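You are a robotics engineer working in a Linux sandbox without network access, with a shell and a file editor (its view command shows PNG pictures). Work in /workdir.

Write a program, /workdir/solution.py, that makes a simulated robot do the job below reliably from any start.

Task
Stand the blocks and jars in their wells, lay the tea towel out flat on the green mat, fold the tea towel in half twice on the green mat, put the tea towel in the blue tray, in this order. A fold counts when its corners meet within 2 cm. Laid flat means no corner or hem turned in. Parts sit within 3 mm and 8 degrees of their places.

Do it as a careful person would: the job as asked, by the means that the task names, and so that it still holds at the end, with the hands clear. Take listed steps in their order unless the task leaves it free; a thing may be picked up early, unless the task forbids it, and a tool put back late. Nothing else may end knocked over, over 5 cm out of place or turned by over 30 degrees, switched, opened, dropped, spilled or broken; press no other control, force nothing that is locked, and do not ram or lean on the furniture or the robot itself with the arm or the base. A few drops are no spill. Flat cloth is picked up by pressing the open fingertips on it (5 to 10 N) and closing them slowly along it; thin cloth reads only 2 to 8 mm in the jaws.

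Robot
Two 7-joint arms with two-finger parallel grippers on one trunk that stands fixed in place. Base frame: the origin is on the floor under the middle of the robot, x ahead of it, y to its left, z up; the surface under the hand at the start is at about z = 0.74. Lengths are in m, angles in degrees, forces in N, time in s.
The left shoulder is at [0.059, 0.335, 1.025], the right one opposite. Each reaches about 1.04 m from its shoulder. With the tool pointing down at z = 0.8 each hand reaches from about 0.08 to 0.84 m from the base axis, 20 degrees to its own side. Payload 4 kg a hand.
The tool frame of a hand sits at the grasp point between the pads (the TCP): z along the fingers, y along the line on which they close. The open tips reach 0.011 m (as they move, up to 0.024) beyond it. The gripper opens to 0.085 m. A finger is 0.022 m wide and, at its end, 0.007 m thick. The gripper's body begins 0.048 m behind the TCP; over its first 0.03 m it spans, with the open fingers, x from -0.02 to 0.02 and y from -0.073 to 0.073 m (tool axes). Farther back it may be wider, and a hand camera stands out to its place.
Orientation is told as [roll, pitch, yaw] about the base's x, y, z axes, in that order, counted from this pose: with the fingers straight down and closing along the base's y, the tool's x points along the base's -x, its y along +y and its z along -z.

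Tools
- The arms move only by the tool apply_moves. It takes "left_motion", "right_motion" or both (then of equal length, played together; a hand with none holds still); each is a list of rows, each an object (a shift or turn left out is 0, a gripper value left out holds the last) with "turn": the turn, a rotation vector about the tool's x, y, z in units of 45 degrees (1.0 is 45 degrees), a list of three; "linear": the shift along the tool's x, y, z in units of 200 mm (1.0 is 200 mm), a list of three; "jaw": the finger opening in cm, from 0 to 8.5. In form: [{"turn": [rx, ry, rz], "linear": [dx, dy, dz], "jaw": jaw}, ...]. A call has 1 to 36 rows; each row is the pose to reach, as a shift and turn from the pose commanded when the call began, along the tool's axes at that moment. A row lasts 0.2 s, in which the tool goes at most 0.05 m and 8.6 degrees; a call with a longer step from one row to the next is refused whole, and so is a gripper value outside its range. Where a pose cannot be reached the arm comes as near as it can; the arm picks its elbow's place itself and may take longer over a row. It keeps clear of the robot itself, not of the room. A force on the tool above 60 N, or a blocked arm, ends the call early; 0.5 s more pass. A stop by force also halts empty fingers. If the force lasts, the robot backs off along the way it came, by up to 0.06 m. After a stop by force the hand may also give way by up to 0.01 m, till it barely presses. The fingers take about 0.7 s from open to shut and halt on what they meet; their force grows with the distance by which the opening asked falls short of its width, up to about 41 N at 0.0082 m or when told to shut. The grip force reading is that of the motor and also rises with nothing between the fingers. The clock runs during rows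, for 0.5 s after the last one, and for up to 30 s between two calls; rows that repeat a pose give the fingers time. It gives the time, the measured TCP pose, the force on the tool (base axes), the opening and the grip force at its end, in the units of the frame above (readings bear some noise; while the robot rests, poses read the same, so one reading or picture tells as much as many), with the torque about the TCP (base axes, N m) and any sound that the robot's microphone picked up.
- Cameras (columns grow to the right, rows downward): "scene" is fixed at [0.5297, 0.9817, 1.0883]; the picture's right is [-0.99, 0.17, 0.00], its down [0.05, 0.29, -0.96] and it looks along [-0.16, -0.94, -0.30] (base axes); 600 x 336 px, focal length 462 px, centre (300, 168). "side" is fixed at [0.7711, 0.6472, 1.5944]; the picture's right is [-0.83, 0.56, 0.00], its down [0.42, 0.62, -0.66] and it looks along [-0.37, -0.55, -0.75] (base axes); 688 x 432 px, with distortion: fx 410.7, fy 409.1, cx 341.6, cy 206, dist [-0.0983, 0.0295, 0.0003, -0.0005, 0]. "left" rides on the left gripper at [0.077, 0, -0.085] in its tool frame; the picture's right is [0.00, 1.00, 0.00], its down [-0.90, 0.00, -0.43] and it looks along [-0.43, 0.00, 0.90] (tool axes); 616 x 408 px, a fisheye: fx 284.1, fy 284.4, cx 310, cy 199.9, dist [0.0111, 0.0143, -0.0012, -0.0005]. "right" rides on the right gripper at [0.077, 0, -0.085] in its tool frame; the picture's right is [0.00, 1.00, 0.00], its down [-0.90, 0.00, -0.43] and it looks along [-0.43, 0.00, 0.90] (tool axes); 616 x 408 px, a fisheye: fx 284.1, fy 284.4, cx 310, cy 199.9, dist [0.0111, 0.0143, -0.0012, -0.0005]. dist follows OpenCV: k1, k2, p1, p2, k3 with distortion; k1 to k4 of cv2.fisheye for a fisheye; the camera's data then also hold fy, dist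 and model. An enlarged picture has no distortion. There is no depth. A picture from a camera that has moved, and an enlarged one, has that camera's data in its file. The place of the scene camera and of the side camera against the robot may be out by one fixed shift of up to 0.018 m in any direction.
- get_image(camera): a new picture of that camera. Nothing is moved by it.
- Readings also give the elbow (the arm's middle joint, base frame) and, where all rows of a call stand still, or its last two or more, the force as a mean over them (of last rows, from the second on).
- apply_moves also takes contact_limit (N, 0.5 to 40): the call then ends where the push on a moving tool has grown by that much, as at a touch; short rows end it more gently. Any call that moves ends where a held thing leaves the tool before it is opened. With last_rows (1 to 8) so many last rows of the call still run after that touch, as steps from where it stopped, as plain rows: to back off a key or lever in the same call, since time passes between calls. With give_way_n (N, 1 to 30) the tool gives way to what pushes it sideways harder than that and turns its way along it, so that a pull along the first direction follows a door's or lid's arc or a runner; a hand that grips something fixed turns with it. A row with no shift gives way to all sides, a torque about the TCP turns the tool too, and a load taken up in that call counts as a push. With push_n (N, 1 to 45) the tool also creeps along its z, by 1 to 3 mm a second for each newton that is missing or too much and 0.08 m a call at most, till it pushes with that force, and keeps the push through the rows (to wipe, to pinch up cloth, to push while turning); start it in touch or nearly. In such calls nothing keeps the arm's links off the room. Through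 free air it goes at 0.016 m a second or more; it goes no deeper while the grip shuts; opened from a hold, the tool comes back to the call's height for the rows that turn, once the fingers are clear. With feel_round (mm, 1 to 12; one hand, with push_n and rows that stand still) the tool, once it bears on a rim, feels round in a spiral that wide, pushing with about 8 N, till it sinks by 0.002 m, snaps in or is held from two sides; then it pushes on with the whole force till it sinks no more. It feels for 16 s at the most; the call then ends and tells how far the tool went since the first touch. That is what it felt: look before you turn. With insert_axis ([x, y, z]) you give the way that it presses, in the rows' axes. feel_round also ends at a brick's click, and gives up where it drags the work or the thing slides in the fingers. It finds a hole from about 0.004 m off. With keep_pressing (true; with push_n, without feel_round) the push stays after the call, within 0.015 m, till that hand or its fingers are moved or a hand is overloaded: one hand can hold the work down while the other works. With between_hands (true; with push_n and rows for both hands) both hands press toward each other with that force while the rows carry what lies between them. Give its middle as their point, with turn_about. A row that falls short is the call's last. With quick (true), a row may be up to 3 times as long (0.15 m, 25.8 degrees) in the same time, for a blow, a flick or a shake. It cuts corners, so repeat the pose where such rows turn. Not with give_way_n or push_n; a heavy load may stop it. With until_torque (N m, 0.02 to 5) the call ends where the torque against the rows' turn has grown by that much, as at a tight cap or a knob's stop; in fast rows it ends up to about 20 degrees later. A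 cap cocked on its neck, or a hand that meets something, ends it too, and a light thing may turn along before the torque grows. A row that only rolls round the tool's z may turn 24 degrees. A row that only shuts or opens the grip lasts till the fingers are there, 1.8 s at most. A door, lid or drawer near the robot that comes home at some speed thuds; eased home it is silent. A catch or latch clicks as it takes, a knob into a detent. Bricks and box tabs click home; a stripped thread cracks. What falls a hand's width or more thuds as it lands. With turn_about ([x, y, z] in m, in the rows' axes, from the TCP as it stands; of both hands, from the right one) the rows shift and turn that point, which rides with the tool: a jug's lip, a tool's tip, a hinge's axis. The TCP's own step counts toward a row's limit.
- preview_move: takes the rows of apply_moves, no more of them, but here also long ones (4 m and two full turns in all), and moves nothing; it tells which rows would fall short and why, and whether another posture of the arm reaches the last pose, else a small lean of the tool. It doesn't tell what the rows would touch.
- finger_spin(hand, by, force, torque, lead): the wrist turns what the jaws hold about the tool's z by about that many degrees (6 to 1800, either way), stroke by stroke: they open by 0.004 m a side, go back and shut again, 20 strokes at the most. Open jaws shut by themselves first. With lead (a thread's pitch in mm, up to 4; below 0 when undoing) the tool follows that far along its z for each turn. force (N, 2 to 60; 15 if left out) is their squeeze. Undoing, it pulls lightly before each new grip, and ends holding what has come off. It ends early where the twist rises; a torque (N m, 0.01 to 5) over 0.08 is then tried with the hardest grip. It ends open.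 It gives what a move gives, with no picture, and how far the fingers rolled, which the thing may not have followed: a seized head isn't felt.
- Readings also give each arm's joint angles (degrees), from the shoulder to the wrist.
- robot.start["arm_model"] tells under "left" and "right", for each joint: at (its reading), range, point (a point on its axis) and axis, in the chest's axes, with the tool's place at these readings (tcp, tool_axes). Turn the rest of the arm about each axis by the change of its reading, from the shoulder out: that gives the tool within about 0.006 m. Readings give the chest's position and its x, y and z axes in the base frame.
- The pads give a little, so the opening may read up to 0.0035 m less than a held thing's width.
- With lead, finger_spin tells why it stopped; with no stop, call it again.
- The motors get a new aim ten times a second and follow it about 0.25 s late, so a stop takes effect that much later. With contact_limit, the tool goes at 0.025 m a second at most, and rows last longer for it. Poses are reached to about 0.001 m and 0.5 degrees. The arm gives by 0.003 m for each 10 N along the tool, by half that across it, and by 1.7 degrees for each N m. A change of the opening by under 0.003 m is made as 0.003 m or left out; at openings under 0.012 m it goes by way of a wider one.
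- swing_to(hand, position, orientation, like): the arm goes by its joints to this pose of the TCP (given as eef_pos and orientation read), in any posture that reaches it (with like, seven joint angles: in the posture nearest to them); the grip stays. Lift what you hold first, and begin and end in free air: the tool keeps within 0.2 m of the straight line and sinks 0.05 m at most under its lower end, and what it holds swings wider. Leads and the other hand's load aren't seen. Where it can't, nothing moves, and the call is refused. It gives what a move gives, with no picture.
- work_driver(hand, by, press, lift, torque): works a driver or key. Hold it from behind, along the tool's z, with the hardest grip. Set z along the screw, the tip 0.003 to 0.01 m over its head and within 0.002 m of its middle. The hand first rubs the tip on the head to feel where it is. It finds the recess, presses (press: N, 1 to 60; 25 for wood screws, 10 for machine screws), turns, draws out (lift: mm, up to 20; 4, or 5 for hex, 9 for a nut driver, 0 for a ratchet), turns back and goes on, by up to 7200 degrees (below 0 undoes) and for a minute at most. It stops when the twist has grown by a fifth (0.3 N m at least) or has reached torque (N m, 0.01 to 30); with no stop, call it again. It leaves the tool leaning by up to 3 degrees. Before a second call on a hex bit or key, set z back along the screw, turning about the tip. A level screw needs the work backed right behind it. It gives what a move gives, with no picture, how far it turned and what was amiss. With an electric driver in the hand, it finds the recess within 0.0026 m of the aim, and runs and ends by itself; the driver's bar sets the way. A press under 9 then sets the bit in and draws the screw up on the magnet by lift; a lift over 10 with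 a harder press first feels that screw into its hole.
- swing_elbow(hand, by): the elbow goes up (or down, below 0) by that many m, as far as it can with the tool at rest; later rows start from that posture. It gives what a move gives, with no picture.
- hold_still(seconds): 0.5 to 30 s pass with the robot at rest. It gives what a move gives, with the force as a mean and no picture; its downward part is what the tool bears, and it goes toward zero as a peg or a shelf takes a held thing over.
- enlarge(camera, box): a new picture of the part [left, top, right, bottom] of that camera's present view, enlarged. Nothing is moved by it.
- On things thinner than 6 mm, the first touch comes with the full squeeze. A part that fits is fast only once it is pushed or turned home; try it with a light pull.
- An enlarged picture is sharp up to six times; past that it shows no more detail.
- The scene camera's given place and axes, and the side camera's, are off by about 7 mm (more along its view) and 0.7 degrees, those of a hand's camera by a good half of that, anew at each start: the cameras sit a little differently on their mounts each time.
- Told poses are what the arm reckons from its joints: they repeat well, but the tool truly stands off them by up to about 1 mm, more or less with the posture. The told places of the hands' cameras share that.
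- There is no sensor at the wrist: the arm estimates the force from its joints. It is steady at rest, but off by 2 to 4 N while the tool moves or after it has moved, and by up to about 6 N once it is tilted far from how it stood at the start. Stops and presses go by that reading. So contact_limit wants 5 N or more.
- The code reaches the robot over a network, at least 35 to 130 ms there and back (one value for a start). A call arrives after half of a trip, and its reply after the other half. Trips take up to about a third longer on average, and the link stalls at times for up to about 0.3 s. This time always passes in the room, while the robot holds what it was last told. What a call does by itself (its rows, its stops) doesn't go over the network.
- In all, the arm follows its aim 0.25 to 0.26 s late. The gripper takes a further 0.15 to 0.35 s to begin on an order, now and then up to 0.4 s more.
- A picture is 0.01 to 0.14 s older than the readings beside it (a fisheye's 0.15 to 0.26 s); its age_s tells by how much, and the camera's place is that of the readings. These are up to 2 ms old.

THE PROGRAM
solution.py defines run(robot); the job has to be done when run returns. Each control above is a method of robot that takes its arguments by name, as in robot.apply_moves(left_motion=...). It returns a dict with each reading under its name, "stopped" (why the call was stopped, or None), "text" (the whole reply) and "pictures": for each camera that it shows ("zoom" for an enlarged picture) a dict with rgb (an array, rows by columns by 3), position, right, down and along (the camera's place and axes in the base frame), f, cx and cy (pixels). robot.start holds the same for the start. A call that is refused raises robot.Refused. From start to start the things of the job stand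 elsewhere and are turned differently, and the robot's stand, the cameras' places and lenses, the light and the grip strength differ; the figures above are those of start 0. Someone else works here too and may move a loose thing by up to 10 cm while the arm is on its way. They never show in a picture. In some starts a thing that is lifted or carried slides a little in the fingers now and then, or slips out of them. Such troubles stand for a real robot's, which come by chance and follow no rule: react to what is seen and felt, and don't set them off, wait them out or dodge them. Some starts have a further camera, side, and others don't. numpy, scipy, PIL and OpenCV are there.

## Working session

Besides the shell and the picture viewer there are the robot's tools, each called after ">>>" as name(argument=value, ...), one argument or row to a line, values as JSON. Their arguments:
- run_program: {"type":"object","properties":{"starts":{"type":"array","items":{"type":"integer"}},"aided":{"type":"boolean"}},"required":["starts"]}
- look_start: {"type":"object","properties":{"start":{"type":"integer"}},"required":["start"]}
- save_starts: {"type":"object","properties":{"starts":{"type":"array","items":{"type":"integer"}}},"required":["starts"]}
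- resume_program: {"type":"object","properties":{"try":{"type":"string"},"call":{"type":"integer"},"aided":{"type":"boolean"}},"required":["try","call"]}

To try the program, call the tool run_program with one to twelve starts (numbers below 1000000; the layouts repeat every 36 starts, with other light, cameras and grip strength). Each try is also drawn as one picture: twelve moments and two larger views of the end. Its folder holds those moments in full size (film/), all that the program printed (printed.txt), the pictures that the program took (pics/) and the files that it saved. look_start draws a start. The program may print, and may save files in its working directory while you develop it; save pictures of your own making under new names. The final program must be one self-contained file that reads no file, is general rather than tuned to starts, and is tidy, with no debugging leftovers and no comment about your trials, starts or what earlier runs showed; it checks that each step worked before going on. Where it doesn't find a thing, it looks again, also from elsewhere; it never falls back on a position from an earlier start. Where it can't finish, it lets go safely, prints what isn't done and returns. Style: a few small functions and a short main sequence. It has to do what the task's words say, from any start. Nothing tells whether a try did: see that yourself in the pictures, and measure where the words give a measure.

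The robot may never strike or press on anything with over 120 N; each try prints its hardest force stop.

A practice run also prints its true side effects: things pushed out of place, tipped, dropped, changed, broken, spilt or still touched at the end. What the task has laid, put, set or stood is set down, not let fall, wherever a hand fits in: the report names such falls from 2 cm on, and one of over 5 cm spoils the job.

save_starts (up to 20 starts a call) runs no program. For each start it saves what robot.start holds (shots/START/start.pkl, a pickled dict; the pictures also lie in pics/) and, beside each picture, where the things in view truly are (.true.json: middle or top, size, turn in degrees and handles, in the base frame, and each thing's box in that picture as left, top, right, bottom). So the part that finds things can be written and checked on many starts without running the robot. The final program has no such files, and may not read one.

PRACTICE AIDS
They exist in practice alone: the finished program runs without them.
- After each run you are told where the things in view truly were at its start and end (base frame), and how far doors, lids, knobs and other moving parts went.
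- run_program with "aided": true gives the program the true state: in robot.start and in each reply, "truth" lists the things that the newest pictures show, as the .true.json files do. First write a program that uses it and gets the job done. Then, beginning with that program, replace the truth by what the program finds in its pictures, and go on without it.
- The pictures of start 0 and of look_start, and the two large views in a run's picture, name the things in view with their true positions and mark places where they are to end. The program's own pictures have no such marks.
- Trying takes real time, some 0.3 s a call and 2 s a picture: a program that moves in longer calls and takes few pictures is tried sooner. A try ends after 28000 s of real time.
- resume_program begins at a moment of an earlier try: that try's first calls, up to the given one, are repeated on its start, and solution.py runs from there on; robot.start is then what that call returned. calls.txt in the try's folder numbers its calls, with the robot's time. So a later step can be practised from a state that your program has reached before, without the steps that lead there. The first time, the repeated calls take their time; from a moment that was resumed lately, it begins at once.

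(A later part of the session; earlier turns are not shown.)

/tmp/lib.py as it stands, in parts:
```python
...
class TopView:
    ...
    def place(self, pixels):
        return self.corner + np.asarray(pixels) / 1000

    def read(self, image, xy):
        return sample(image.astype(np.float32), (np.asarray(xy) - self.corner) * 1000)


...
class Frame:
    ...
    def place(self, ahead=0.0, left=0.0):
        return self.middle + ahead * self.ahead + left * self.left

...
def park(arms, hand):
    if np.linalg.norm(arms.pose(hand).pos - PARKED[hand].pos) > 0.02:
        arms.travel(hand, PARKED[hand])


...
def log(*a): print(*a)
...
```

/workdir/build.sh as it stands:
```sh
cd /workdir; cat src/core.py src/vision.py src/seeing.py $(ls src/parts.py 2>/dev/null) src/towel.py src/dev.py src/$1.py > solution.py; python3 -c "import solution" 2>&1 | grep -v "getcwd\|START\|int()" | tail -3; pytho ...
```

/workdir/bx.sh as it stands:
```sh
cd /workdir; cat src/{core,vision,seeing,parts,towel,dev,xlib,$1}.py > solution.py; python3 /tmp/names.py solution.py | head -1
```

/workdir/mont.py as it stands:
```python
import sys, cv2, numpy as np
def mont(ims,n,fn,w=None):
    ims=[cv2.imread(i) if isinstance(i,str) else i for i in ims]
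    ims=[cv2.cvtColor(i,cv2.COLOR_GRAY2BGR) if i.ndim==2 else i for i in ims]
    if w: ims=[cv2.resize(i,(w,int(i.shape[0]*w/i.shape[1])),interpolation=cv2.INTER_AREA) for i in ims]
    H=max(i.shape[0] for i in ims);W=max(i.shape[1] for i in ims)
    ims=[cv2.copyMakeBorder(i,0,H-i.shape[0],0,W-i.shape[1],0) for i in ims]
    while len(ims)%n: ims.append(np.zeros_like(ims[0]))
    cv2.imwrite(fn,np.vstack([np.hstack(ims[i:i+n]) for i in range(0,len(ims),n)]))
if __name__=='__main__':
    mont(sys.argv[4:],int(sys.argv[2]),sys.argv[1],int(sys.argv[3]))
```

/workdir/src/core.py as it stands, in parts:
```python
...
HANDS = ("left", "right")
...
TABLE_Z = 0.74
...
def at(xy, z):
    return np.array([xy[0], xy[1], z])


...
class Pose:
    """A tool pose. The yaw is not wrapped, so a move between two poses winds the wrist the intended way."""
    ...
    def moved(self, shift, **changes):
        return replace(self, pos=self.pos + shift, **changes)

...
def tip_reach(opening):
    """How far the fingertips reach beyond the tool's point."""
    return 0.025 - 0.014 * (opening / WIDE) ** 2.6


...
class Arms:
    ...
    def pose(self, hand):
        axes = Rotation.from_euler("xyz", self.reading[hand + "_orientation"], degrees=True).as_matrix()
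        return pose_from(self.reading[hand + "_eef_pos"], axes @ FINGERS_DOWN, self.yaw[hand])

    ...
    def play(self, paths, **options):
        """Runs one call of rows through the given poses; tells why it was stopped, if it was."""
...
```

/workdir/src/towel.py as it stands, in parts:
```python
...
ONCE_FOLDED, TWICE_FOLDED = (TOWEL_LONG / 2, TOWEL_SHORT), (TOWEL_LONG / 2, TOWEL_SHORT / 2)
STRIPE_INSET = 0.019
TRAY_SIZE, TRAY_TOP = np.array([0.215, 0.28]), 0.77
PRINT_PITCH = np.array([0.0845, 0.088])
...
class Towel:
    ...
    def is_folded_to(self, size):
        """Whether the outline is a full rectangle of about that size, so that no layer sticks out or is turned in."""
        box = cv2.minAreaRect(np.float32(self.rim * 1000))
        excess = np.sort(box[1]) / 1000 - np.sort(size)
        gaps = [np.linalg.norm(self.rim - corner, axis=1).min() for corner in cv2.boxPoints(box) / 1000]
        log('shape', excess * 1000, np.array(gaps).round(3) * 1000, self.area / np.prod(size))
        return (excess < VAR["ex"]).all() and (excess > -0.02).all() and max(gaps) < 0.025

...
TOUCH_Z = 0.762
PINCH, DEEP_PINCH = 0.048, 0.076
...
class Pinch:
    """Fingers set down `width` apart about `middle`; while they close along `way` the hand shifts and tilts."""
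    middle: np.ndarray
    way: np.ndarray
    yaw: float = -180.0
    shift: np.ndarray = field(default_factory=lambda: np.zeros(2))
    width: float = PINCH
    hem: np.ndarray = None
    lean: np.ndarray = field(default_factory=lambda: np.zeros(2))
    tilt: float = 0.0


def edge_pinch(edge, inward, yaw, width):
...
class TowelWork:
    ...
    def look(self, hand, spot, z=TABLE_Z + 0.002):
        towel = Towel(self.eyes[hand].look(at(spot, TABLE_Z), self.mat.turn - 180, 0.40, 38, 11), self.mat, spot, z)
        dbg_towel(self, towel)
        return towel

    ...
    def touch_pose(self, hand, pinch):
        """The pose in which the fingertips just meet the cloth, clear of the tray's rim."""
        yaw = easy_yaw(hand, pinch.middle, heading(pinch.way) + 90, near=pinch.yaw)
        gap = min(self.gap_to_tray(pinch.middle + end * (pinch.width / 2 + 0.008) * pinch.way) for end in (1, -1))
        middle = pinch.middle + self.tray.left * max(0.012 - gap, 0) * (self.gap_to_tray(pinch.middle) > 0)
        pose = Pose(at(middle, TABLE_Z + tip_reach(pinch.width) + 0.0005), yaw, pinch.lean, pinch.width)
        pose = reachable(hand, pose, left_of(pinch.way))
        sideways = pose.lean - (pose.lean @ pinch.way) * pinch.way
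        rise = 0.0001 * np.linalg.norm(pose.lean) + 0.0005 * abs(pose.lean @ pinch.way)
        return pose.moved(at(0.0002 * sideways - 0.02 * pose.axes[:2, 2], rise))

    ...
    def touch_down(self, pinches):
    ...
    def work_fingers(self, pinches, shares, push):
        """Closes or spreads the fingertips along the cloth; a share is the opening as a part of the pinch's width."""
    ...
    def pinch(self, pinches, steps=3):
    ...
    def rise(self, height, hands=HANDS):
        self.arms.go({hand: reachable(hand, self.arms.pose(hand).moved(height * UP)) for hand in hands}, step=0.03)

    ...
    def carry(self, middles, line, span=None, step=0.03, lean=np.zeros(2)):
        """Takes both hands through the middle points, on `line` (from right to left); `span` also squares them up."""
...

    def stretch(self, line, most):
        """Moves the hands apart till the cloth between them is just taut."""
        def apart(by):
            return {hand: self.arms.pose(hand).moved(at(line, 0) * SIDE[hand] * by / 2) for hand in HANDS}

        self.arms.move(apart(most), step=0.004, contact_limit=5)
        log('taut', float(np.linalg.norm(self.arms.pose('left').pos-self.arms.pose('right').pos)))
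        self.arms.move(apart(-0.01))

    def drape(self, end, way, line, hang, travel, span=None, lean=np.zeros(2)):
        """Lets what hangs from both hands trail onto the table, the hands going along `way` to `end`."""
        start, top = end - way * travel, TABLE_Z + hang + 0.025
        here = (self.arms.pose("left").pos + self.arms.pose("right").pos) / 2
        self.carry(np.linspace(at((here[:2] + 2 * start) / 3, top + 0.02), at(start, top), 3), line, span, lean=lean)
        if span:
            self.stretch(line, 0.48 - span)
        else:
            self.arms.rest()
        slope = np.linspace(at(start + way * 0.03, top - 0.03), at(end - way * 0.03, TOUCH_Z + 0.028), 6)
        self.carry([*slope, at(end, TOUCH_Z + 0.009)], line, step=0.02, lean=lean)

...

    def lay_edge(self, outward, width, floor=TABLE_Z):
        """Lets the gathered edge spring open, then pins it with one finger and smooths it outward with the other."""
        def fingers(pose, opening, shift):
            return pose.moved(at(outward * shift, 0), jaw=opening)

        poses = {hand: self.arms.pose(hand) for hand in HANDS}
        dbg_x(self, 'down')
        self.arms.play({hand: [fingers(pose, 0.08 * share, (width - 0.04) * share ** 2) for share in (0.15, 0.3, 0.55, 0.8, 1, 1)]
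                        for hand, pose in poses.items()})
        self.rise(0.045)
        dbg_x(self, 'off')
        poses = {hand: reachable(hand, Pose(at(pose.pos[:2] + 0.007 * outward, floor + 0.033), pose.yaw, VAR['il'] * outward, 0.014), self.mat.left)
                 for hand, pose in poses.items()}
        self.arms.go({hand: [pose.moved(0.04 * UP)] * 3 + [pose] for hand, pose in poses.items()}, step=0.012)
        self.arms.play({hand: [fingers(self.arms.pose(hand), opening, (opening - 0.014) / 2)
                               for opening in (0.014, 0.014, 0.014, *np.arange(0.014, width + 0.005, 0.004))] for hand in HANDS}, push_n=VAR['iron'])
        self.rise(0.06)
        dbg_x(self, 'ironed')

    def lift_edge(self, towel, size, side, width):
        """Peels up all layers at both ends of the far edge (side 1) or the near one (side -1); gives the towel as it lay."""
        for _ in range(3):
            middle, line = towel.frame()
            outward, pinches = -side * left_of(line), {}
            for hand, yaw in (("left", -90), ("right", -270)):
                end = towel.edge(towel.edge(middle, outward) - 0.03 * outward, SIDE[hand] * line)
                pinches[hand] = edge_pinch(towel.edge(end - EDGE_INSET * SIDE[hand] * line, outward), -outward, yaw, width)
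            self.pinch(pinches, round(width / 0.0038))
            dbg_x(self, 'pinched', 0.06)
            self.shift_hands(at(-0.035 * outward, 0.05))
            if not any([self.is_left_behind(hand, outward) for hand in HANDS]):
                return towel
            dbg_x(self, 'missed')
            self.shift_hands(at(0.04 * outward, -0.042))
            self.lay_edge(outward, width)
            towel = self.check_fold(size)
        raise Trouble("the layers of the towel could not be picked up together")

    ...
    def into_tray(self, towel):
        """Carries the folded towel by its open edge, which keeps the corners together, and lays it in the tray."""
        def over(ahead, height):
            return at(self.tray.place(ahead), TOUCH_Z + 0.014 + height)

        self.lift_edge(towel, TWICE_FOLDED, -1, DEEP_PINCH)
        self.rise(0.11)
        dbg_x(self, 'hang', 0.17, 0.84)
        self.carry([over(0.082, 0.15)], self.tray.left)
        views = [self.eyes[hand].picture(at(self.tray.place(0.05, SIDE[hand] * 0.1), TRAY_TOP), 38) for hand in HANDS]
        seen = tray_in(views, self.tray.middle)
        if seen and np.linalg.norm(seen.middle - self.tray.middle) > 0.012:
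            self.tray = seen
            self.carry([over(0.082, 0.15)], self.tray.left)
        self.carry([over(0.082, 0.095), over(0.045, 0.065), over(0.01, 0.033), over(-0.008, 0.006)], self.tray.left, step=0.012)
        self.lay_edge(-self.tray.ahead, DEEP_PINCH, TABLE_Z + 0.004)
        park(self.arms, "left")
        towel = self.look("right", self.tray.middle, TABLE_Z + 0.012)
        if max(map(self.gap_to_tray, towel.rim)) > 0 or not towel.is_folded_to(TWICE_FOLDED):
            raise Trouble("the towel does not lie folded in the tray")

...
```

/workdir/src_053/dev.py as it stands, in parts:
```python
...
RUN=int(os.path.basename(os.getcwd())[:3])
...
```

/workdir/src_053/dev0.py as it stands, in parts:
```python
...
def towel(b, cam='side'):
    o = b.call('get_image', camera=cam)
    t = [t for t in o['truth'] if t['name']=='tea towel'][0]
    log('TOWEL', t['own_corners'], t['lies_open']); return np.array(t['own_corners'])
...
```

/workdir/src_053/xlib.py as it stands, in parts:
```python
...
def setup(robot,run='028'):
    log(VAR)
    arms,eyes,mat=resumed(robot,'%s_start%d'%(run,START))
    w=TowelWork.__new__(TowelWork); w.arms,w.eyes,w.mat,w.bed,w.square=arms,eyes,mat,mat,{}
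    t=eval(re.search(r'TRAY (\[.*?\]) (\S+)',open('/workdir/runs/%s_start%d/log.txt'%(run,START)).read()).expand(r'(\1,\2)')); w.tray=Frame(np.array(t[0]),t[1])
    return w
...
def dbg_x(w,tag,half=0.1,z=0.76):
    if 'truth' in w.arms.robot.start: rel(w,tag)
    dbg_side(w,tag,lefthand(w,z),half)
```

View /workdir/v/m.png

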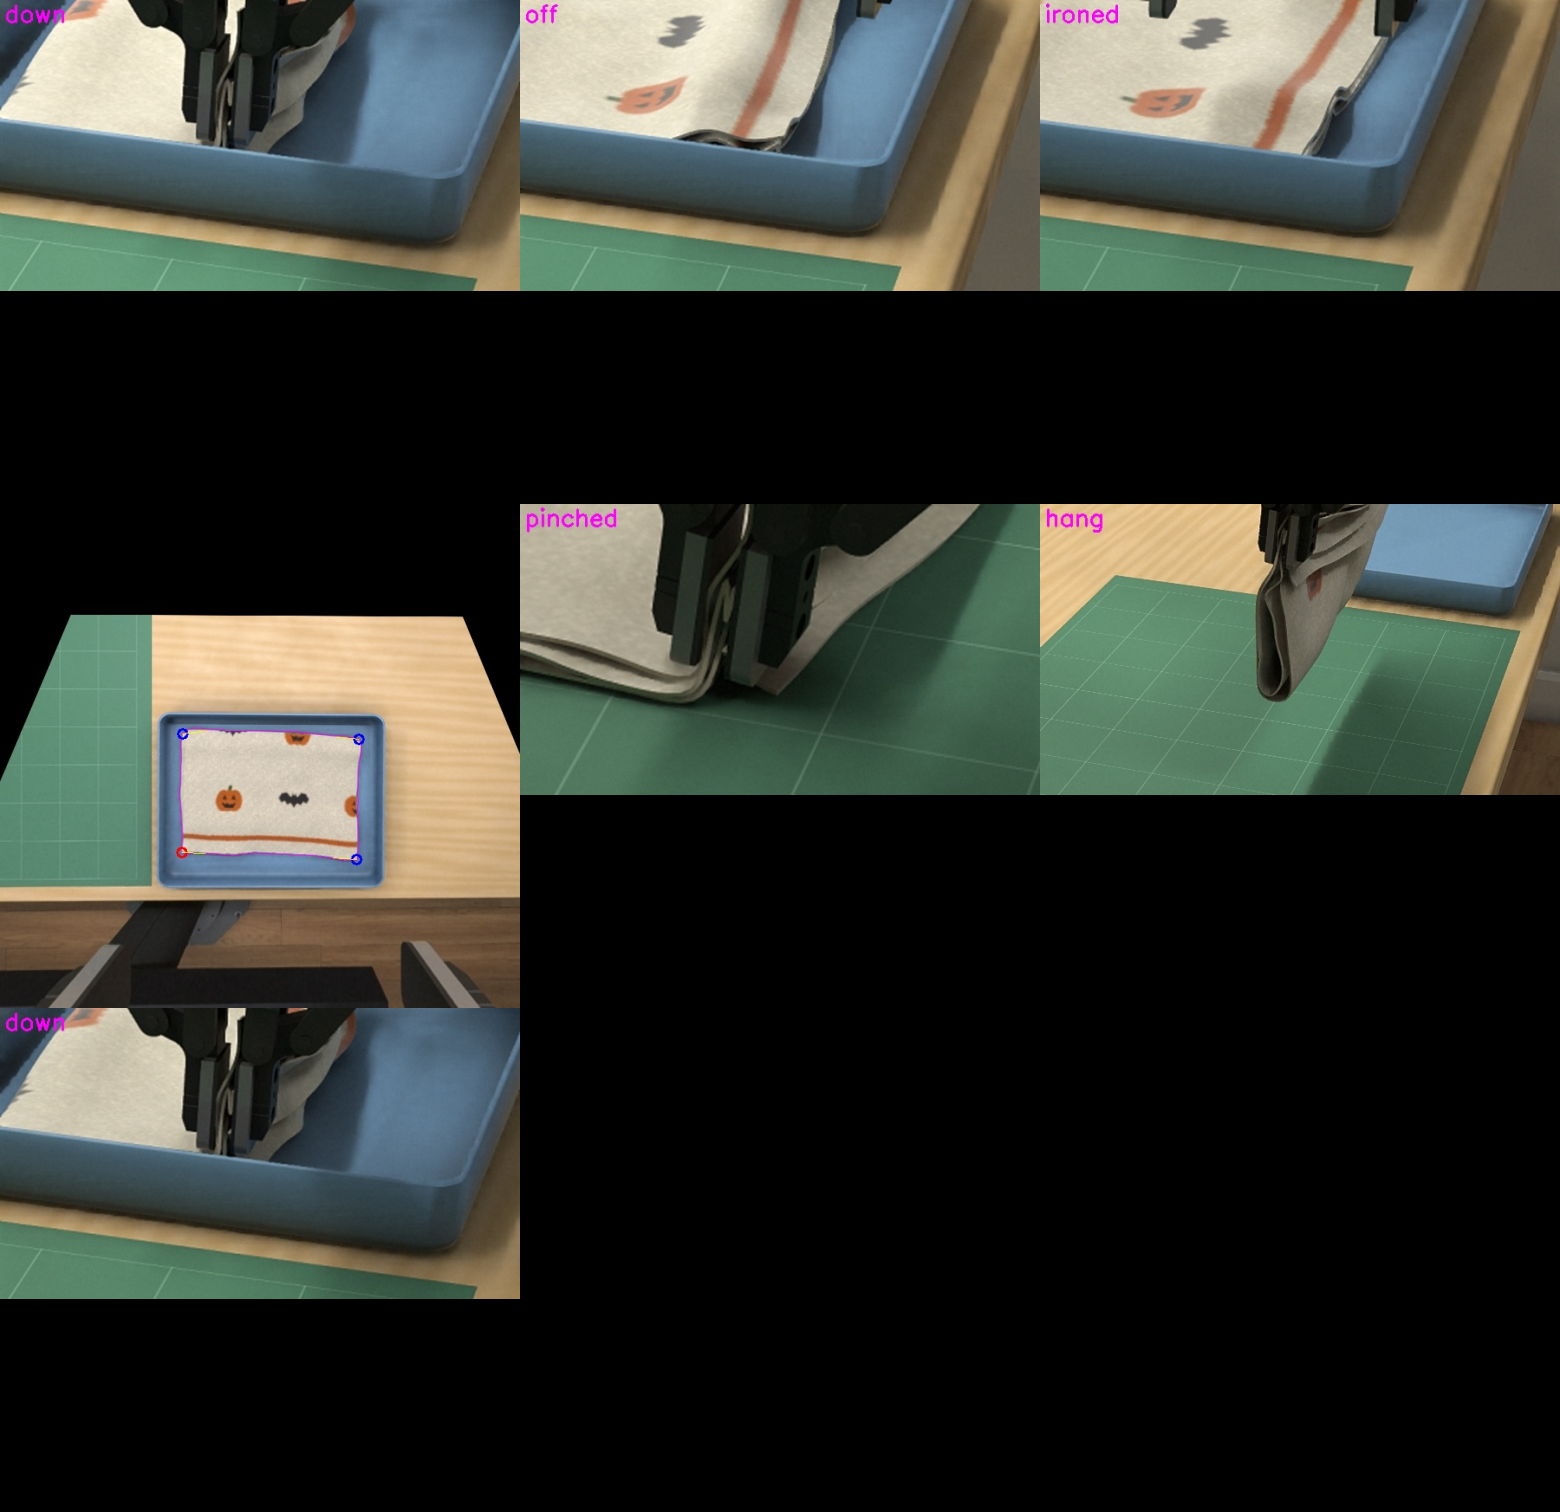

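```bash
cd /workdir && python3 - <<'E'
s=open('src/towel.py').read()
a=s.index('    def lay_edge('); b=s.index('    def lift_edge(')
s=s[:a]+'''    def smooth(self, starts, way, length, level):
        """Pins the layers with one finger of each hand and sweeps the other over them, along `way`."""
        strokes = {hand: Pinch(start + 0.007 * way, way, yaw, -0.007 * way, 0.014, lean=2 * way, level=level + 0.008)
                   for hand, (start, yaw) in starts.items()}
        self.touch_down(strokes)
        self.work_fingers(strokes, (1, 1, 1, *np.arange(0.014, length, 0.004) / 0.014), VAR['iron'])
        self.rise(0.06, strokes)
        dbg_x(self, 'ironed')

    def lay_edge(self, outward, width, level=TABLE_Z):
        """Lets the gathered edge spring open and smooths it out."""
        poses = {hand: self.arms.pose(hand) for hand in HANDS}
        dbg_x(self, 'down')
        self.arms.play({hand: [pose.moved(at(outward * (width - 0.04) * share ** 2, 0), jaw=0.08 * share)
                               for share in (0.15, 0.3, 0.55, 0.8, 1, 1)] for hand, pose in poses.items()})
        self.rise(0.045)
        dbg_x(self, 'off')
        self.smooth({hand: (pose.pos[:2], pose.yaw) for hand, pose in poses.items()}, outward, width + 0.005, level)

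'''+s[b:]
s=s.replace('''    tilt: float = 0.0
''','''    tilt: float = 0.0
    level: float = TABLE_Z
''').replace('Pose(at(middle, TABLE_Z + tip_reach(pinch.width) + 0.0005)','Pose(at(middle, pinch.level + tip_reach(pinch.width) + 0.0005)')
s=s.replace('''        self.lay_edge(-self.tray.ahead, DEEP_PINCH, TABLE_Z + 0.004)
        park(self.arms, "left")
''','''        self.lay_edge(-self.tray.ahead, DEEP_PINCH, TRAY_FLOOR)
        park(self.arms, "right")
        self.smooth({"left": (self.tray.place(-0.05, 0.03), -180)}, self.tray.left, 0.075, TRAY_FLOOR)
        park(self.arms, "left")
''').replace('TRAY_SIZE, TRAY_TOP = np.array([0.215, 0.28]), 0.77','TRAY_SIZE, TRAY_FLOOR, TRAY_TOP = np.array([0.215, 0.28]), 0.744, 0.77')
open('src/towel.py','w').write(s)
E
cat > src/e15.py <<'E'
VAR=dict(steps=12,tries=1,ex=0.03,bias=0.002,pics=1,short=0.003,iron=7,lean=((2.3,2),(3,2)))
def run(robot):
    try:
        w=setup(robot)
        w.lay_edge(-w.tray.ahead, DEEP_PINCH, TRAY_FLOOR)
        park(w.arms, "right")
        w.smooth({"left": (w.tray.place(-0.05, 0.03), -180)}, w.tray.left, 0.075, TRAY_FLOOR)
        park(w.arms,'left'); w.look("right", w.tray.middle, TABLE_Z + 0.012).is_folded_to(TWICE_FOLDED)
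    except Exception as e:
        import traceback; log(traceback.format_exc()[-700:])
E
bash bx.sh e15
```

```text
undefined {}
```

>>> resume_program(
  try="054_start115",
  call=182,
  aided=true,
)

```text
start 115: the program ran to its end; ended at 428 s after 34 calls; force stops 0; side effects: none; picture: runs/057_start115/film.png
truly, at the start (base frame, m): round printing block middle [0.457, 0.418, 0.769], turned -142.0 degrees; square printing block middle [0.378, 0.557, 0.769], turned -70.0 degrees; oblong printing block middle [0.473, 0.495, 0.769], turned -82.0 degrees; three-sided printing block middle [0.396, 0.446, 0.769], turned 175.0 degrees; six-sided printing block middle [0.463, 0.557, 0.769], turned -78.0 degrees; ink jar middle [0.362, 0.375, 0.752], turned 0.0 degrees; ink jar middle [0.391, 0.494, 0.77], turned -126.0 degrees; tea towel middle [0.542, 0.165, 0.76], its own corners [[0.561, 0.021, 0.741], [0.602, 0.188, 0.741], [0.487, 0.256, 0.741], [0.476, 0.145, 0.741]], 26% lying open; green mat top [0.503, 0.12, 0.74], turned -90.0 degrees; linen tray top [0.437, -0.308, 0.744], turned -90.0 degrees; printing set board middle [0.513, 0.495, 0.748], turned -90.0 degrees; printing block holder middle [0.598, 0.495, 0.758], turned -90.0 degrees
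truly, at the end (base frame, m): round printing block middle [0.457, 0.419, 0.769], turned -142.0 degrees; square printing block middle [0.378, 0.558, 0.769], turned -70.0 degrees; oblong printing block middle [0.473, 0.496, 0.769], turned -82.0 degrees; three-sided printing block middle [0.396, 0.447, 0.769], turned 175.0 degrees; six-sided printing block middle [0.463, 0.558, 0.769], turned -78.0 degrees; ink jar middle [0.36, 0.381, 0.752], turned 0.0 degrees; ink jar middle [0.391, 0.495, 0.77], turned -126.0 degrees; tea towel middle [0.433, -0.304, 0.748], its own corners [[0.371, -0.189, 0.754], [0.367, -0.189, 0.753], [0.365, -0.192, 0.75], [0.366, -0.209, 0.745]], 26% lying open; green mat top [0.503, 0.12, 0.74], turned -90.0 degrees; linen tray top [0.436, -0.308, 0.744], turned -90.0 degrees; printing set board middle [0.513, 0.496, 0.748], turned -90.0 degrees; printing block holder middle [0.598, 0.496, 0.758], turned -90.0 degrees; blue tray middle [0.436, -0.308, 0.755], turned -90.0 degrees
```

```bash
cd /workdir; grep -h "REL\|shape\|Trace\|Error\|Troub" runs/057*/log.txt | cut -c1-130; python3 mont.py v/m.png 4 390 runs/057*/s*.jpg
```

```text
REL down [[4 -6 69] [2 3 43] [2 5 27] [-8 -2 5]] at [422, -202] spread 65 w 6.7 12.6
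REL off [[-2 3 24] [0 5 22] [0 3 14] [2 -10 5]] at [374, -202] spread 23 w 79.9 79.9
REL ironed [[2 4 13] [0 6 12] [-2 2 9] [0 -13 5]] at [366, -196] spread 20 w 78.1 78.4
REL ironed [[4 6 13] [0 6 12] [-2 3 9] [-1 -14 4]] at [367, -195] spread 22 w 74.7 78.4
shape [6.7439, 4.8465] [3.0, 9.0, 6.0, 6.0] 1.0209
```

View /workdir/v/m.png

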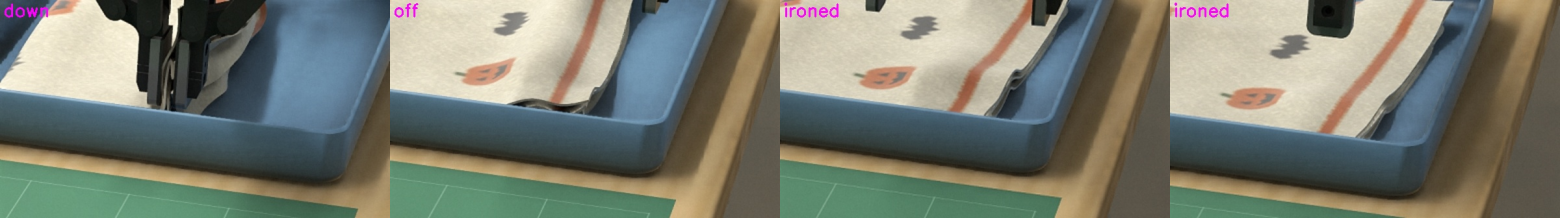

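```bash
cd /workdir && for R in runs/04[5-9]* runs/050*; do echo $R; grep -h "REL\|^{" $R/log.txt | cut -c1-120; done; cat src/e14.py | cut -c1-220; cat src/e13.py | tail -22 | cut -c1-200
```

```text
runs/045_start115
{'steps': 12, 'tries': 1, 'ex': 0.05, 'bias': 0.002, 'tilt': 3, 'side': -1, 'short': 0.005, 'low': 0.012, 'sweep': 0.03,
runs/046_start115
{'steps': 12, 'tries': 1, 'ex': 0.05, 'bias': 0.002, 'tilt': 3, 'pics': 1}
REL start [[160 -2 0] [156 2 0] [-161 3 2] [-156 -4 0]] at [500, 171] spread 321 w 85.1 35.2
REL pinched [[143 0 0] [139 4 0] [-144 0 2] [-139 -4 0]] at [501, 166] spread 287 w 4.4 3.3
REL hang [[13 5 22] [15 5 27] [-14 -3 28] [-14 -6 24]] at [493, 165] spread 31 w 4.4 3.3
REL down [[9 4 0] [11 8 1] [-18 -4 0] [-3 -10 0]] at [586, 164] spread 31 w 4.4 3.7
REL off [[9 5 0] [11 9 1] [-18 -4 0] [-3 -10 0]] at [586, 164] spread 32 w 35.5 35.2
REL T pinched [[10 6 0] [10 8 1] [-19 -2 0] [0 -10 0]] at [572, 164] spread 31 w 14.1 4.4
REL T hang [[14 6 29] [18 6 31] [-18 0 38] [-16 -10 27]] at [476, 160] spread 38 w 14.1 4.4
REL down [[8 11 0] [10 11 2] [-9 1 0] [-8 -22 0]] at [575, 156] spread 38 w 14.1 4.4
REL off [[8 11 0] [10 11 2] [-10 1 0] [-8 -22 0]] at [576, 155] spread 38 w 34.8 35.2
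runs/047_start115
{'steps': 12, 'tries': 1, 'ex': 0.05, 'bias': 0.002, 'tilt': 3, 'pics': 1}
REL start [[160 -2 0] [156 2 0] [-161 3 2] [-156 -4 0]] at [500, 171] spread 321 w 85.1 35.2
REL pinched [[139 -4 0] [139 1 6] [-142 5 2] [-137 -2 0]] at [484, 170] spread 281 w 7.8 4.8
REL down [[20 -3 10] [20 2 14] [-23 4 2] [-18 -2 0]] at [368, 171] spread 45 w 7.0 4.8
REL open [[11 -3 20] [-1 2 15] [-7 4 2] [-3 -2 0]] at [352, 171] spread 26 w 80.7 80.7
REL off [[11 -3 20] [-1 2 15] [-7 4 2] [-3 -2 0]] at [352, 171] spread 26 w 80.7 80.7
REL ironed [[5 -2 13] [-1 2 12] [-5 4 2] [0 -3 0]] at [339, 170] spread 16 w 60.7 60.3
REL T pinched [[26 0 3] [-6 0 18] [-12 2 2] [-8 -3 0]] at [358, 167] spread 39 w 3.0 5.2
REL T hang [[36 37 137] [-28 -102 5] [-6 35 2] [-2 30 0]] at [350, 131] spread 202 w 3.0 5.2
REL down [[32 51 3] [38 -149 2] [-36 51 2] [-32 46 0]] at [384, 117] spread 213 w 3.0 4.4
REL off [[28 50 3] [39 -148 3] [-35 52 2] [-31 47 0]] at [383, 116] spread 213 w 80.3 80.7
runs/048_start115
{'steps': 12, 'tries': 1, 'ex': 0.05, 'bias': 0.002, 'tilt': 3, 'pics': 1}
REL start [[160 -2 0] [156 2 0] [-161 3 2] [-156 -4 0]] at [500, 171] spread 321 w 85.1 35.2
REL pinched [[144 -1 0] [131 1 2] [-140 3 2] [-135 -4 0]] at [485, 170] spread 284 w 6.3 3.7
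REL down [[52 0 7] [34 2 7] [-46 4 2] [-40 -4 0]] at [388, 170] spread 97 w 3.7 3.7
REL open [[52 -1 8] [38 3 10] [-48 2 2] [-42 -5 0]] at [390, 171] spread 99 w 79.9 79.9
REL off [[52 -1 8] [38 3 10] [-48 2 2] [-42 -5 0]] at [390, 171] spread 99 w 79.9 79.9
REL ironed [[54 -2 8] [40 2 10] [-50 2 2] [-45 -4 0]] at [392, 170] spread 104 w 60.7 60.7
REL T pinched [[40 3 11] [20 1 21] [-12 0 15] [-48 -4 1]] at [416, 163] spread 90 w 2.2 7.0
REL T hang [[32 6 0] [36 -14 0] [4 78 152] [-73 -70 0]] at [400, 86] spread 225 w 2.2 6.7
REL down [[50 24 0] [70 13 1] [-42 56 16] [-78 -92 2]] at [472, 107] spread 181 w 2.2 6.7
REL off [[57 26 0] [75 16 0] [-59 48 8] [-72 -92 2]] at [467, 106] spread 182 w 80.3 79.5
runs/049_start115
{'steps': 12, 'tries': 1, 'ex': 0.05, 'bias': 0.002, 'tilt': 3, 'pics': 1}
REL start [[5 -2 13] [-1 2 12] [-5 4 2] [0 -3 0]] at [339, 170] spread 16 w 85.1 60.3
REL T pinched [[3 -2 32] [1 4 32] [7 2 2] [-11 -4 2]] at [376, 170] spread 33 w 3.7 6.3
REL T hang [[14 31 169] [12 37 168] [18 35 139] [-46 -103 1]] at [366, 137] spread 226 w 3.7 6.3
REL down [[-2 27 38] [-3 33 38] [-4 31 8] [9 -90 2]] at [411, 143] spread 129 w 3.7 6.3
REL off [[-8 26 32] [-8 30 32] [-2 32 0] [18 -88 1]] at [402, 141] spread 125 w 79.9 80.7
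runs/050_start115
{'steps': 12, 'tries': 1, 'ex': 0.05, 'bias': 0.002, 'tilt': 3, 'pics': 1}
REL start [[5 -2 13] [-1 2 12] [-5 4 2] [0 -3 0]] at [339, 170] spread 16 w 85.1 60.3
REL T pinched [[1 2 20] [3 -2 24] [3 0 2] [-6 0 0]] at [397, 162] spread 26 w 7.8 6.7
REL T hang [[0 4 156] [2 -2 160] [3 0 136] [-4 -2 122]] at [397, 162] spread 38 w 7.0 6.3
REL down [[3 4 27] [6 -1 31] [2 1 6] [-12 -3 0]] at [425, 160] spread 36 w 7.0 6.3
REL off [[1 3 18] [1 0 15] [3 2 0] [-5 -4 0]] at [392, 163] spread 20 w 79.9 79.9
import re
START=int(os.getcwd().split('start')[-1])
VAR=dict(steps=12,tries=1,ex=0.03,bias=0.005,tilt=3)
def run(robot):
    log(VAR)
    try:
        arms,eyes,mat=resumed(robot,'028_start%d'%START)
        w=TowelWork.__new__(TowelWork); w.arms,w.eyes,w.mat,w.bed,w.square=arms,eyes,mat,mat,{}
        t=eval(re.search(r'TRAY (\[.*?\]) (\S+)',open('/workdir/runs/028_start%d/log.txt'%START).read()).expand(r'(\1,\2)')); w.tray=Frame(np.array(t[0]),t[1])
        towel=w.survey(); towel=w.fold_again(towel); w.into_tray(towel)
    except Exception as e:
        import traceback; log(traceback.format_exc()[-700:])
        corner=towel.rim[np.argmin(towel.rim@(line+side))]
        p=Pinch(corner+(w/2+gap)*line+ins*side,line,shift=line*w/2*pin,width=w); pinches={h:p}
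        c0=corners(self); self.touch_down(pinches)
        if tilt: A.move({h:A.pose(h).moved(0.002*UP,lean=line*tilt)})
        n=int(w/0.0035)
        for _ in range(3):
            s0=min(1,A.width(h)/w); self.work_fingers(pinches,(s0,s0,*np.linspace(s0,0,n+1),0),push)
            if not A.reading['stopped']: break
        c1=corners(self); wd=A.width(h); low=A.pose(h); A.move({h:low.moved(0.05*UP)},step=0.015); c2=corners(self)
        cv2.imwrite('g%d.jpg'%k,A.robot.enlarge(camera=h,box=[200,130,420,350])['pictures']['zoom']['rgb'][...,::-1])
        i=[0,1] if end>0 else [3,2]; f=lambda c:str(c.round().astype(int).tolist()).replace(', ',' ')
        log((end,gap,w,pin,tilt,push),'w',wd,A.width(h),'before',f(c0[i]-at(corner*1000,740)),'pinched',f(c1[i]-at(low.pos*1000,740)),'lifted',f(c2[i]-at(low.pos*1000,740)))
        A.move({h:low},step=0.015); self.work_fingers(pinches,np.linspace(0,1,n+1),4); [A.move({h:replace(A.pose(h),pos=at(A.pose(h).pos,0.82))}) for _ in range(2)]
    self.look(h,spot)
def run(robot):
    try:
        arms,eyes,mat=resumed(robot,'028_start%d'%START)
        w=TowelWork.__new__(TowelWork); w.arms,w.eyes,w.mat,w.bed,w.square=arms,eyes,mat,mat,{}
        t=eval(re.search(r'TRAY (\[.*?\]) (\S+)',open('/workdir/runs/028_start%d/log.txt'%START).read()).expand(r'(\1,\2)')); w.tray=Frame(np.array(t[0]),t[1])
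        test(w)
    except Exception as e:
        import traceback; log(traceback.format_exc()[-700:])
```

```bash
cd /workdir && grep -n "REL hang" -B3 runs/054*/log.txt | cut -c1-200; sed -n 172,179p runs/054_start115/calls.txt; python3 - <<'E'
s=open('src/towel.py').read()
s=s.replace('''        park(self.arms, "right")
        self.smooth({"left": (self.tray.place(-0.05, 0.03), -180)}, self.tray.left, 0.075, TRAY_FLOOR)
''','')
s=s.replace('''    def stretch(self, line, most):
        """Moves the hands apart till the cloth between them is just taut."""''','''    def stretch(self, line, most, slack):
        """Moves the hands apart till the cloth between them is taut, and back by `slack`."""''').replace('apart(-0.01))','apart(-slack))').replace('self.stretch(line, 0.48 - span)','self.stretch(line, 0.48 - span, 0.01)')
open('src/towel.py','w').write(s)
E
cat > src/e15.py <<'E'
VAR=dict(steps=12,tries=1,ex=0.03,bias=0.002,pics=1,short=0.003,iron=7,lean=((2.3,2),(3,2)),up={58:0.006,59:0.024,60:0.024}[RUN],st=RUN<60)
def run(robot):
    try:
        self=w=setup(robot); up=VAR['up']
        def over(ahead, height):
            return at(self.tray.place(ahead), TOUCH_Z + 0.014 + height)
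        if VAR['st']: w.stretch(w.mat.left,0.04,0.004); dbg_x(w,'taut',0.17,0.84)
        self.carry([over(0.082, 0.15)], self.tray.left)
        self.carry([over(0.082, 0.095), over(0.045, 0.065), over(0.01, 0.033+up/3), over(-0.008, up)], self.tray.left, step=0.012)
        w.lay_edge(-w.tray.ahead, DEEP_PINCH, TRAY_FLOOR)
        park(w.arms,'left'); w.look("right", w.tray.middle, TABLE_Z + 0.012).is_folded_to(TWICE_FOLDED)
    except Exception as e:
        import traceback; log(traceback.format_exc()[-700:])
E
bash bx.sh e15
```

```text
68-# 50 enlarge 3s    
69-behind right 77 0 0.0126
70-# 51 mv 12s 368.4 l [0.4388 0.1498 0.926] [5.1 0.1 -95.6] F[1.9 -0.5 -1.6] w0.0067 g23 e[0.18 0.26 1.42] | r [0.4215 -0.0464 0.9241] [-5.3 -0.1 84.8] F[0.0 -2.0 1.5] w0.0126 g40 e[0.19 -0.21 1.41] 
71:REL hang [[-1 -6 212] [2 3 186] [3 4 170] [-4 -2 147]] at [436, 157] spread 65 w 6.7 12.6
172 364.8 s hold_still
173 364.9 s enlarge
174 366.7 s apply_moves
175 366.8 s enlarge
176 367.0 s enlarge
177 368.4 s apply_moves
178 368.6 s enlarge
179 371.8 s apply_moves
undefined {}
```

```bash
cd /workdir && python3 - <<'E'
import cv2,numpy as np
ims=[cv2.imread('runs/054_start115/t%03d.jpg'%n)[150:620,130:600] for n in (5,32,34)]
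cv2.imwrite('v/m.png',np.hstack(ims))
E
grep "SEE" runs/054*/log.txt; sed -n 3,45p runs/054*/log.txt | grep "mv" | cut -c1-210 | sed 's/F\[[^]]*\]//g; s/ e\[[^]]*\]//g'
```

```text
SEE 5 area 0.52 tips [0.5, 1.15, 1.15, 0.5] motifs 9 hems [] 
SEE 32 area 0.27 tips [0.59, 0.22, 0.09, -0.28] motifs 4 hems [] cut
SEE 34 area 0.26 tips [0.5, 0.87, 0.09, -0.33] motifs 4 hems [] 
SEE 70 area 0.25 tips [0.5, 1.15, 0.07, -0.21] motifs 4 hems [] 
# 7 mv 2s 277.2 l [0.6427 0.1559 0.8235] [-2.4 0.0 -90.2]  w0.0485 g0  
# 9 mv 2s 285.8 r [0.6394 -0.0431 0.8235] [2.3 0.0 89.6]  w0.0485 g0  
# 10 mv 2s 286.9 l [0.6426 0.1556 0.7733] [-2.3 0.0 -90.2]  w0.0485 g0 | r [0.6391 -0.0424 0.7736] [2.3 -0.1 89.6]  w0.0485 g0  
# 11 mv 4s 287.9 l [0.6422 0.1565 0.764] [-2.3 0.0 -90.2]  w0.0485 g0 | r [0.6396 -0.0426 0.7638] [2.3 0.0 90.1]  w0.0485 g0  
# 12 mv 30s 292.2 l [0.6216 0.1565 0.7658] [-3.6 0.0 -90.3]  w0.0041 g43 | r [0.6181 -0.0421 0.7657] [3.6 -0.2 89.8]  w0.0052 g30  
# 15 mv 13s 294.2 l [0.5839 0.1567 0.8104] [-4.1 0.1 -90.3]  w0.0041 g43 | r [0.5812 -0.042 0.8112] [4.4 0.2 89.9]  w0.0052 g30  
# 18 mv 34s 299.4 l [0.3883 0.1564 0.7782] [-0.2 -0.1 -90.2]  w0.0041 g42 | r [0.3838 -0.0412 0.7761] [-0.3 0.3 89.9]  w0.0052 g30  
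# 20 mv 21s 303.2 l [0.3808 0.1569 0.777] [0.1 0.2 -90.1]  w0.0807 g0 | r [0.3766 -0.041 0.7762] [-0.3 0.2 89.8]  w0.0799 g0  
# 21 mv 1s 304.2 l [0.3809 0.1569 0.8225] [0.2 0.1 -90.1]  w0.0807 g0 | r [0.3759 -0.0419 0.8217] [-0.3 0.2 89.9]  w0.0799 g0  
# 23 mv 6s 306.4 l [0.3812 0.1564 0.7724] [-0.4 0.0 -90.1]  w0.0144 g0 | r [0.3768 -0.0412 0.7726] [0.0 -0.1 89.8]  w0.0141 g0  
# 24 mv 19s 309.6 l [0.3634 0.1562 0.7664] [-0.3 0.0 -90.1]  w0.0500 g1 | r [0.3592 -0.0407 0.7673] [-0.1 -0.2 89.8]  w0.0496 g0  
# 25 mv 6s 310.9 l [0.3628 0.157 0.8261] [-0.2 -0.1 -90.1]  w0.0496 g0 | r [0.3596 -0.0412 0.8279] [-0.1 -0.2 89.8]  w0.0496 g0  
# 27 mv 1s 312.2 r [0.3596 -0.0408 0.8999] [-0.1 -0.2 89.8]  w0.0496 g0  
# 29 mv 1s 321.3 l [0.3628 0.1563 0.9003] [-0.1 -0.1 -90.1]  w0.0496 g0  
# 31 mv 2s 328.1 l [0.5025 0.1209 1.0482] [0.1 0.0 179.7]  w0.0851 g0  
```

View /workdir/v/m.png

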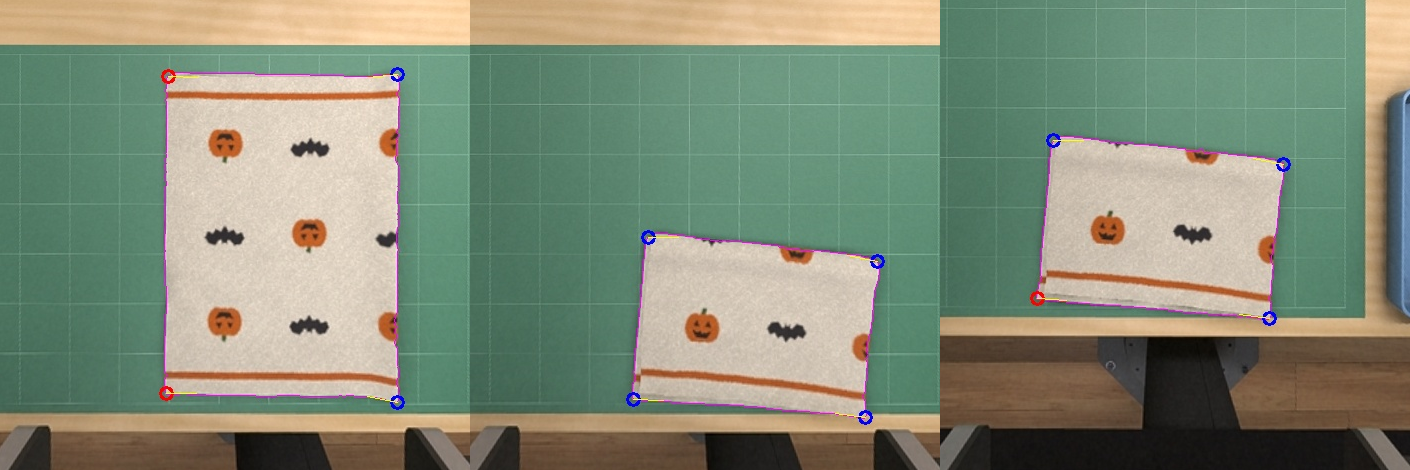

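>>> resume_program(
  try="054_start115",
  call=178,
  aided=true,
)

```text
start 115: the program ran to its end; ended at 417 s after 30 calls; force stops 0; side effects: none; picture: runs/058_start115/film.png
truly, at the start (base frame, m): round printing block middle [0.457, 0.418, 0.769], turned -142.0 degrees; square printing block middle [0.378, 0.557, 0.769], turned -70.0 degrees; oblong printing block middle [0.473, 0.495, 0.769], turned -82.0 degrees; three-sided printing block middle [0.396, 0.446, 0.769], turned 175.0 degrees; six-sided printing block middle [0.463, 0.557, 0.769], turned -78.0 degrees; ink jar middle [0.362, 0.375, 0.752], turned 0.0 degrees; ink jar middle [0.391, 0.494, 0.77], turned -126.0 degrees; tea towel middle [0.542, 0.165, 0.76], its own corners [[0.561, 0.021, 0.741], [0.602, 0.188, 0.741], [0.487, 0.256, 0.741], [0.476, 0.145, 0.741]], 26% lying open; green mat top [0.503, 0.12, 0.74], turned -90.0 degrees; linen tray top [0.437, -0.308, 0.744], turned -90.0 degrees; printing set board middle [0.513, 0.495, 0.748], turned -90.0 degrees; printing block holder middle [0.598, 0.495, 0.758], turned -90.0 degrees
truly, at the end (base frame, m): round printing block middle [0.457, 0.419, 0.769], turned -142.0 degrees; square printing block middle [0.378, 0.558, 0.769], turned -70.0 degrees; oblong printing block middle [0.473, 0.496, 0.769], turned -82.0 degrees; three-sided printing block middle [0.396, 0.447, 0.769], turned 175.0 degrees; six-sided printing block middle [0.463, 0.558, 0.769], turned -78.0 degrees; ink jar middle [0.36, 0.381, 0.752], turned 0.0 degrees; ink jar middle [0.391, 0.495, 0.77], turned -126.0 degrees; tea towel middle [0.438, -0.302, 0.748], its own corners [[0.37, -0.201, 0.757], [0.366, -0.193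, 0.757], [0.364, -0.195, 0.751], [0.365, -0.208, 0.747]], 26% lying open; green mat top [0.503, 0.12, 0.74], turned -90.0 degrees; linen tray top [0.436, -0.308, 0.744], turned -90.0 degrees; printing set board middle [0.513, 0.496, 0.748], turned -90.0 degrees; printing block holder middle [0.598, 0.496, 0.758], turned -90.0 degrees; blue tray middle [0.436, -0.308, 0.755], turned -90.0 degrees
```

>>> resume_program(
  try="054_start115",
  call=178,
  aided=true,
)

```text
start 115: the program ran to its end; ended at 417 s after 30 calls; force stops 0; side effects: none; picture: runs/059_start115/film.png
truly, at the start (base frame, m): round printing block middle [0.457, 0.418, 0.769], turned -142.0 degrees; square printing block middle [0.378, 0.557, 0.769], turned -70.0 degrees; oblong printing block middle [0.473, 0.495, 0.769], turned -82.0 degrees; three-sided printing block middle [0.396, 0.446, 0.769], turned 175.0 degrees; six-sided printing block middle [0.463, 0.557, 0.769], turned -78.0 degrees; ink jar middle [0.362, 0.375, 0.752], turned 0.0 degrees; ink jar middle [0.391, 0.494, 0.77], turned -126.0 degrees; tea towel middle [0.542, 0.165, 0.76], its own corners [[0.561, 0.021, 0.741], [0.602, 0.188, 0.741], [0.487, 0.256, 0.741], [0.476, 0.145, 0.741]], 26% lying open; green mat top [0.503, 0.12, 0.74], turned -90.0 degrees; linen tray top [0.437, -0.308, 0.744], turned -90.0 degrees; printing set board middle [0.513, 0.495, 0.748], turned -90.0 degrees; printing block holder middle [0.598, 0.495, 0.758], turned -90.0 degrees
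truly, at the end (base frame, m): round printing block middle [0.457, 0.419, 0.769], turned -142.0 degrees; square printing block middle [0.378, 0.558, 0.769], turned -70.0 degrees; oblong printing block middle [0.473, 0.496, 0.769], turned -82.0 degrees; three-sided printing block middle [0.396, 0.447, 0.769], turned 175.0 degrees; six-sided printing block middle [0.463, 0.558, 0.769], turned -78.0 degrees; ink jar middle [0.36, 0.381, 0.752], turned 0.0 degrees; ink jar middle [0.391, 0.495, 0.77], turned -126.0 degrees; tea towel middle [0.42, -0.303, 0.748], its own corners [[0.342, -0.205, 0.753], [0.339, -0.199, 0.752], [0.339, -0.2, 0.747], [0.343, -0.216, 0.746]], 26% lying open; green mat top [0.503, 0.12, 0.74], turned -90.0 degrees; linen tray top [0.436, -0.308, 0.744], turned -90.0 degrees; printing set board middle [0.513, 0.496, 0.748], turned -90.0 degrees; printing block holder middle [0.598, 0.496, 0.758], turned -90.0 degrees; blue tray middle [0.436, -0.308, 0.755], turned -90.0 degrees
```

>>> resume_program(
  try="054_start115",
  call=178,
  aided=true,
)

```text
start 115: the program ran to its end; ended at 414 s after 27 calls; force stops 0; side effects: none; picture: runs/060_start115/film.png
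truly, at the start (base frame, m): round printing block middle [0.457, 0.418, 0.769], turned -142.0 degrees; square printing block middle [0.378, 0.557, 0.769], turned -70.0 degrees; oblong printing block middle [0.473, 0.495, 0.769], turned -82.0 degrees; three-sided printing block middle [0.396, 0.446, 0.769], turned 175.0 degrees; six-sided printing block middle [0.463, 0.557, 0.769], turned -78.0 degrees; ink jar middle [0.362, 0.375, 0.752], turned 0.0 degrees; ink jar middle [0.391, 0.494, 0.77], turned -126.0 degrees; tea towel middle [0.542, 0.165, 0.76], its own corners [[0.561, 0.021, 0.741], [0.602, 0.188, 0.741], [0.487, 0.256, 0.741], [0.476, 0.145, 0.741]], 26% lying open; green mat top [0.503, 0.12, 0.74], turned -90.0 degrees; linen tray top [0.437, -0.308, 0.744], turned -90.0 degrees; printing set board middle [0.513, 0.495, 0.748], turned -90.0 degrees; printing block holder middle [0.598, 0.495, 0.758], turned -90.0 degrees
truly, at the end (base frame, m): round printing block middle [0.457, 0.419, 0.769], turned -142.0 degrees; square printing block middle [0.378, 0.558, 0.769], turned -70.0 degrees; oblong printing block middle [0.473, 0.496, 0.769], turned -82.0 degrees; three-sided printing block middle [0.396, 0.447, 0.769], turned 175.0 degrees; six-sided printing block middle [0.463, 0.558, 0.769], turned -78.0 degrees; ink jar middle [0.36, 0.381, 0.752], turned 0.0 degrees; ink jar middle [0.391, 0.495, 0.77], turned -126.0 degrees; tea towel middle [0.428, -0.303, 0.749], its own corners [[0.359, -0.195, 0.756], [0.358, -0.192, 0.753], [0.358, -0.193, 0.746], [0.387, -0.217, 0.745]], 26% lying open; green mat top [0.503, 0.12, 0.74], turned -90.0 degrees; linen tray top [0.436, -0.308, 0.744], turned -90.0 degrees; printing set board middle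 [0.513, 0.496, 0.748], turned -90.0 degrees; printing block holder middle [0.598, 0.496, 0.758], turned -90.0 degrees; blue tray middle [0.436, -0.308, 0.755], turned -90.0 degrees
```

```bash
cd /workdir; grep -h "REL\|shape\|Trace\|Error\|Troub\|taut" runs/05[89]*/log.txt runs/060*/log.txt| cut -c1-130; python3 mont.py v/m.png 4 390 runs/05[89]*/s*.jpg runs/060*/s*.jpg
```

```text
taut 0.2025
REL taut [[-1 -5 211] [2 3 186] [3 5 170] [-4 -2 146]] at [436, 158] spread 65 w 6.7 11.8
REL down [[2 -6 67] [2 3 43] [2 5 27] [-8 -2 5]] at [422, -202] spread 63 w 6.7 9.6
REL off [[3 -5 25] [1 7 20] [1 4 14] [-4 -6 6]] at [371, -204] spread 20 w 80.3 80.7
REL ironed [[4 -2 16] [0 6 16] [-2 4 10] [-1 -9 6]] at [366, -199] spread 18 w 78.8 78.1
shape [4.1199, 5.3942] [3.0, 9.0, 7.0, 7.0] 1.0141
taut 0.2025
REL taut [[0 -5 211] [2 3 186] [3 5 169] [-4 -2 146]] at [436, 158] spread 65 w 6.7 11.8
REL down [[2 -6 84] [2 4 61] [2 5 45] [-7 -2 22]] at [423, -201] spread 63 w 6.7 9.2
REL off [[0 -6 28] [0 7 19] [4 7 6] [-6 -9 6]] at [368, -204] spread 26 w 80.3 80.3
REL ironed [[1 0 12] [-2 6 11] [-2 5 6] [2 -11 5]] at [341, -205] spread 18 w 78.1 78.4
shape [6.6924, 5.8789] [6.0, 6.0, 9.0, 7.0] 1.0247
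REL down [[3 -5 87] [2 3 61] [2 5 45] [-7 -2 22]] at [424, -202] spread 66 w 6.7 12.6
REL off [[-12 0 23] [-7 5 11] [0 5 4] [20 -10 4]] at [379, -199] spread 39 w 80.3 79.9
REL ironed [[-6 4 15] [-8 7 12] [-8 6 5] [22 -18 4]] at [366, -199] spread 39 w 78.1 78.4
shape [4.7436, 5.5422] [5.0, 7.0, 9.0, 8.0] 1.0054
```

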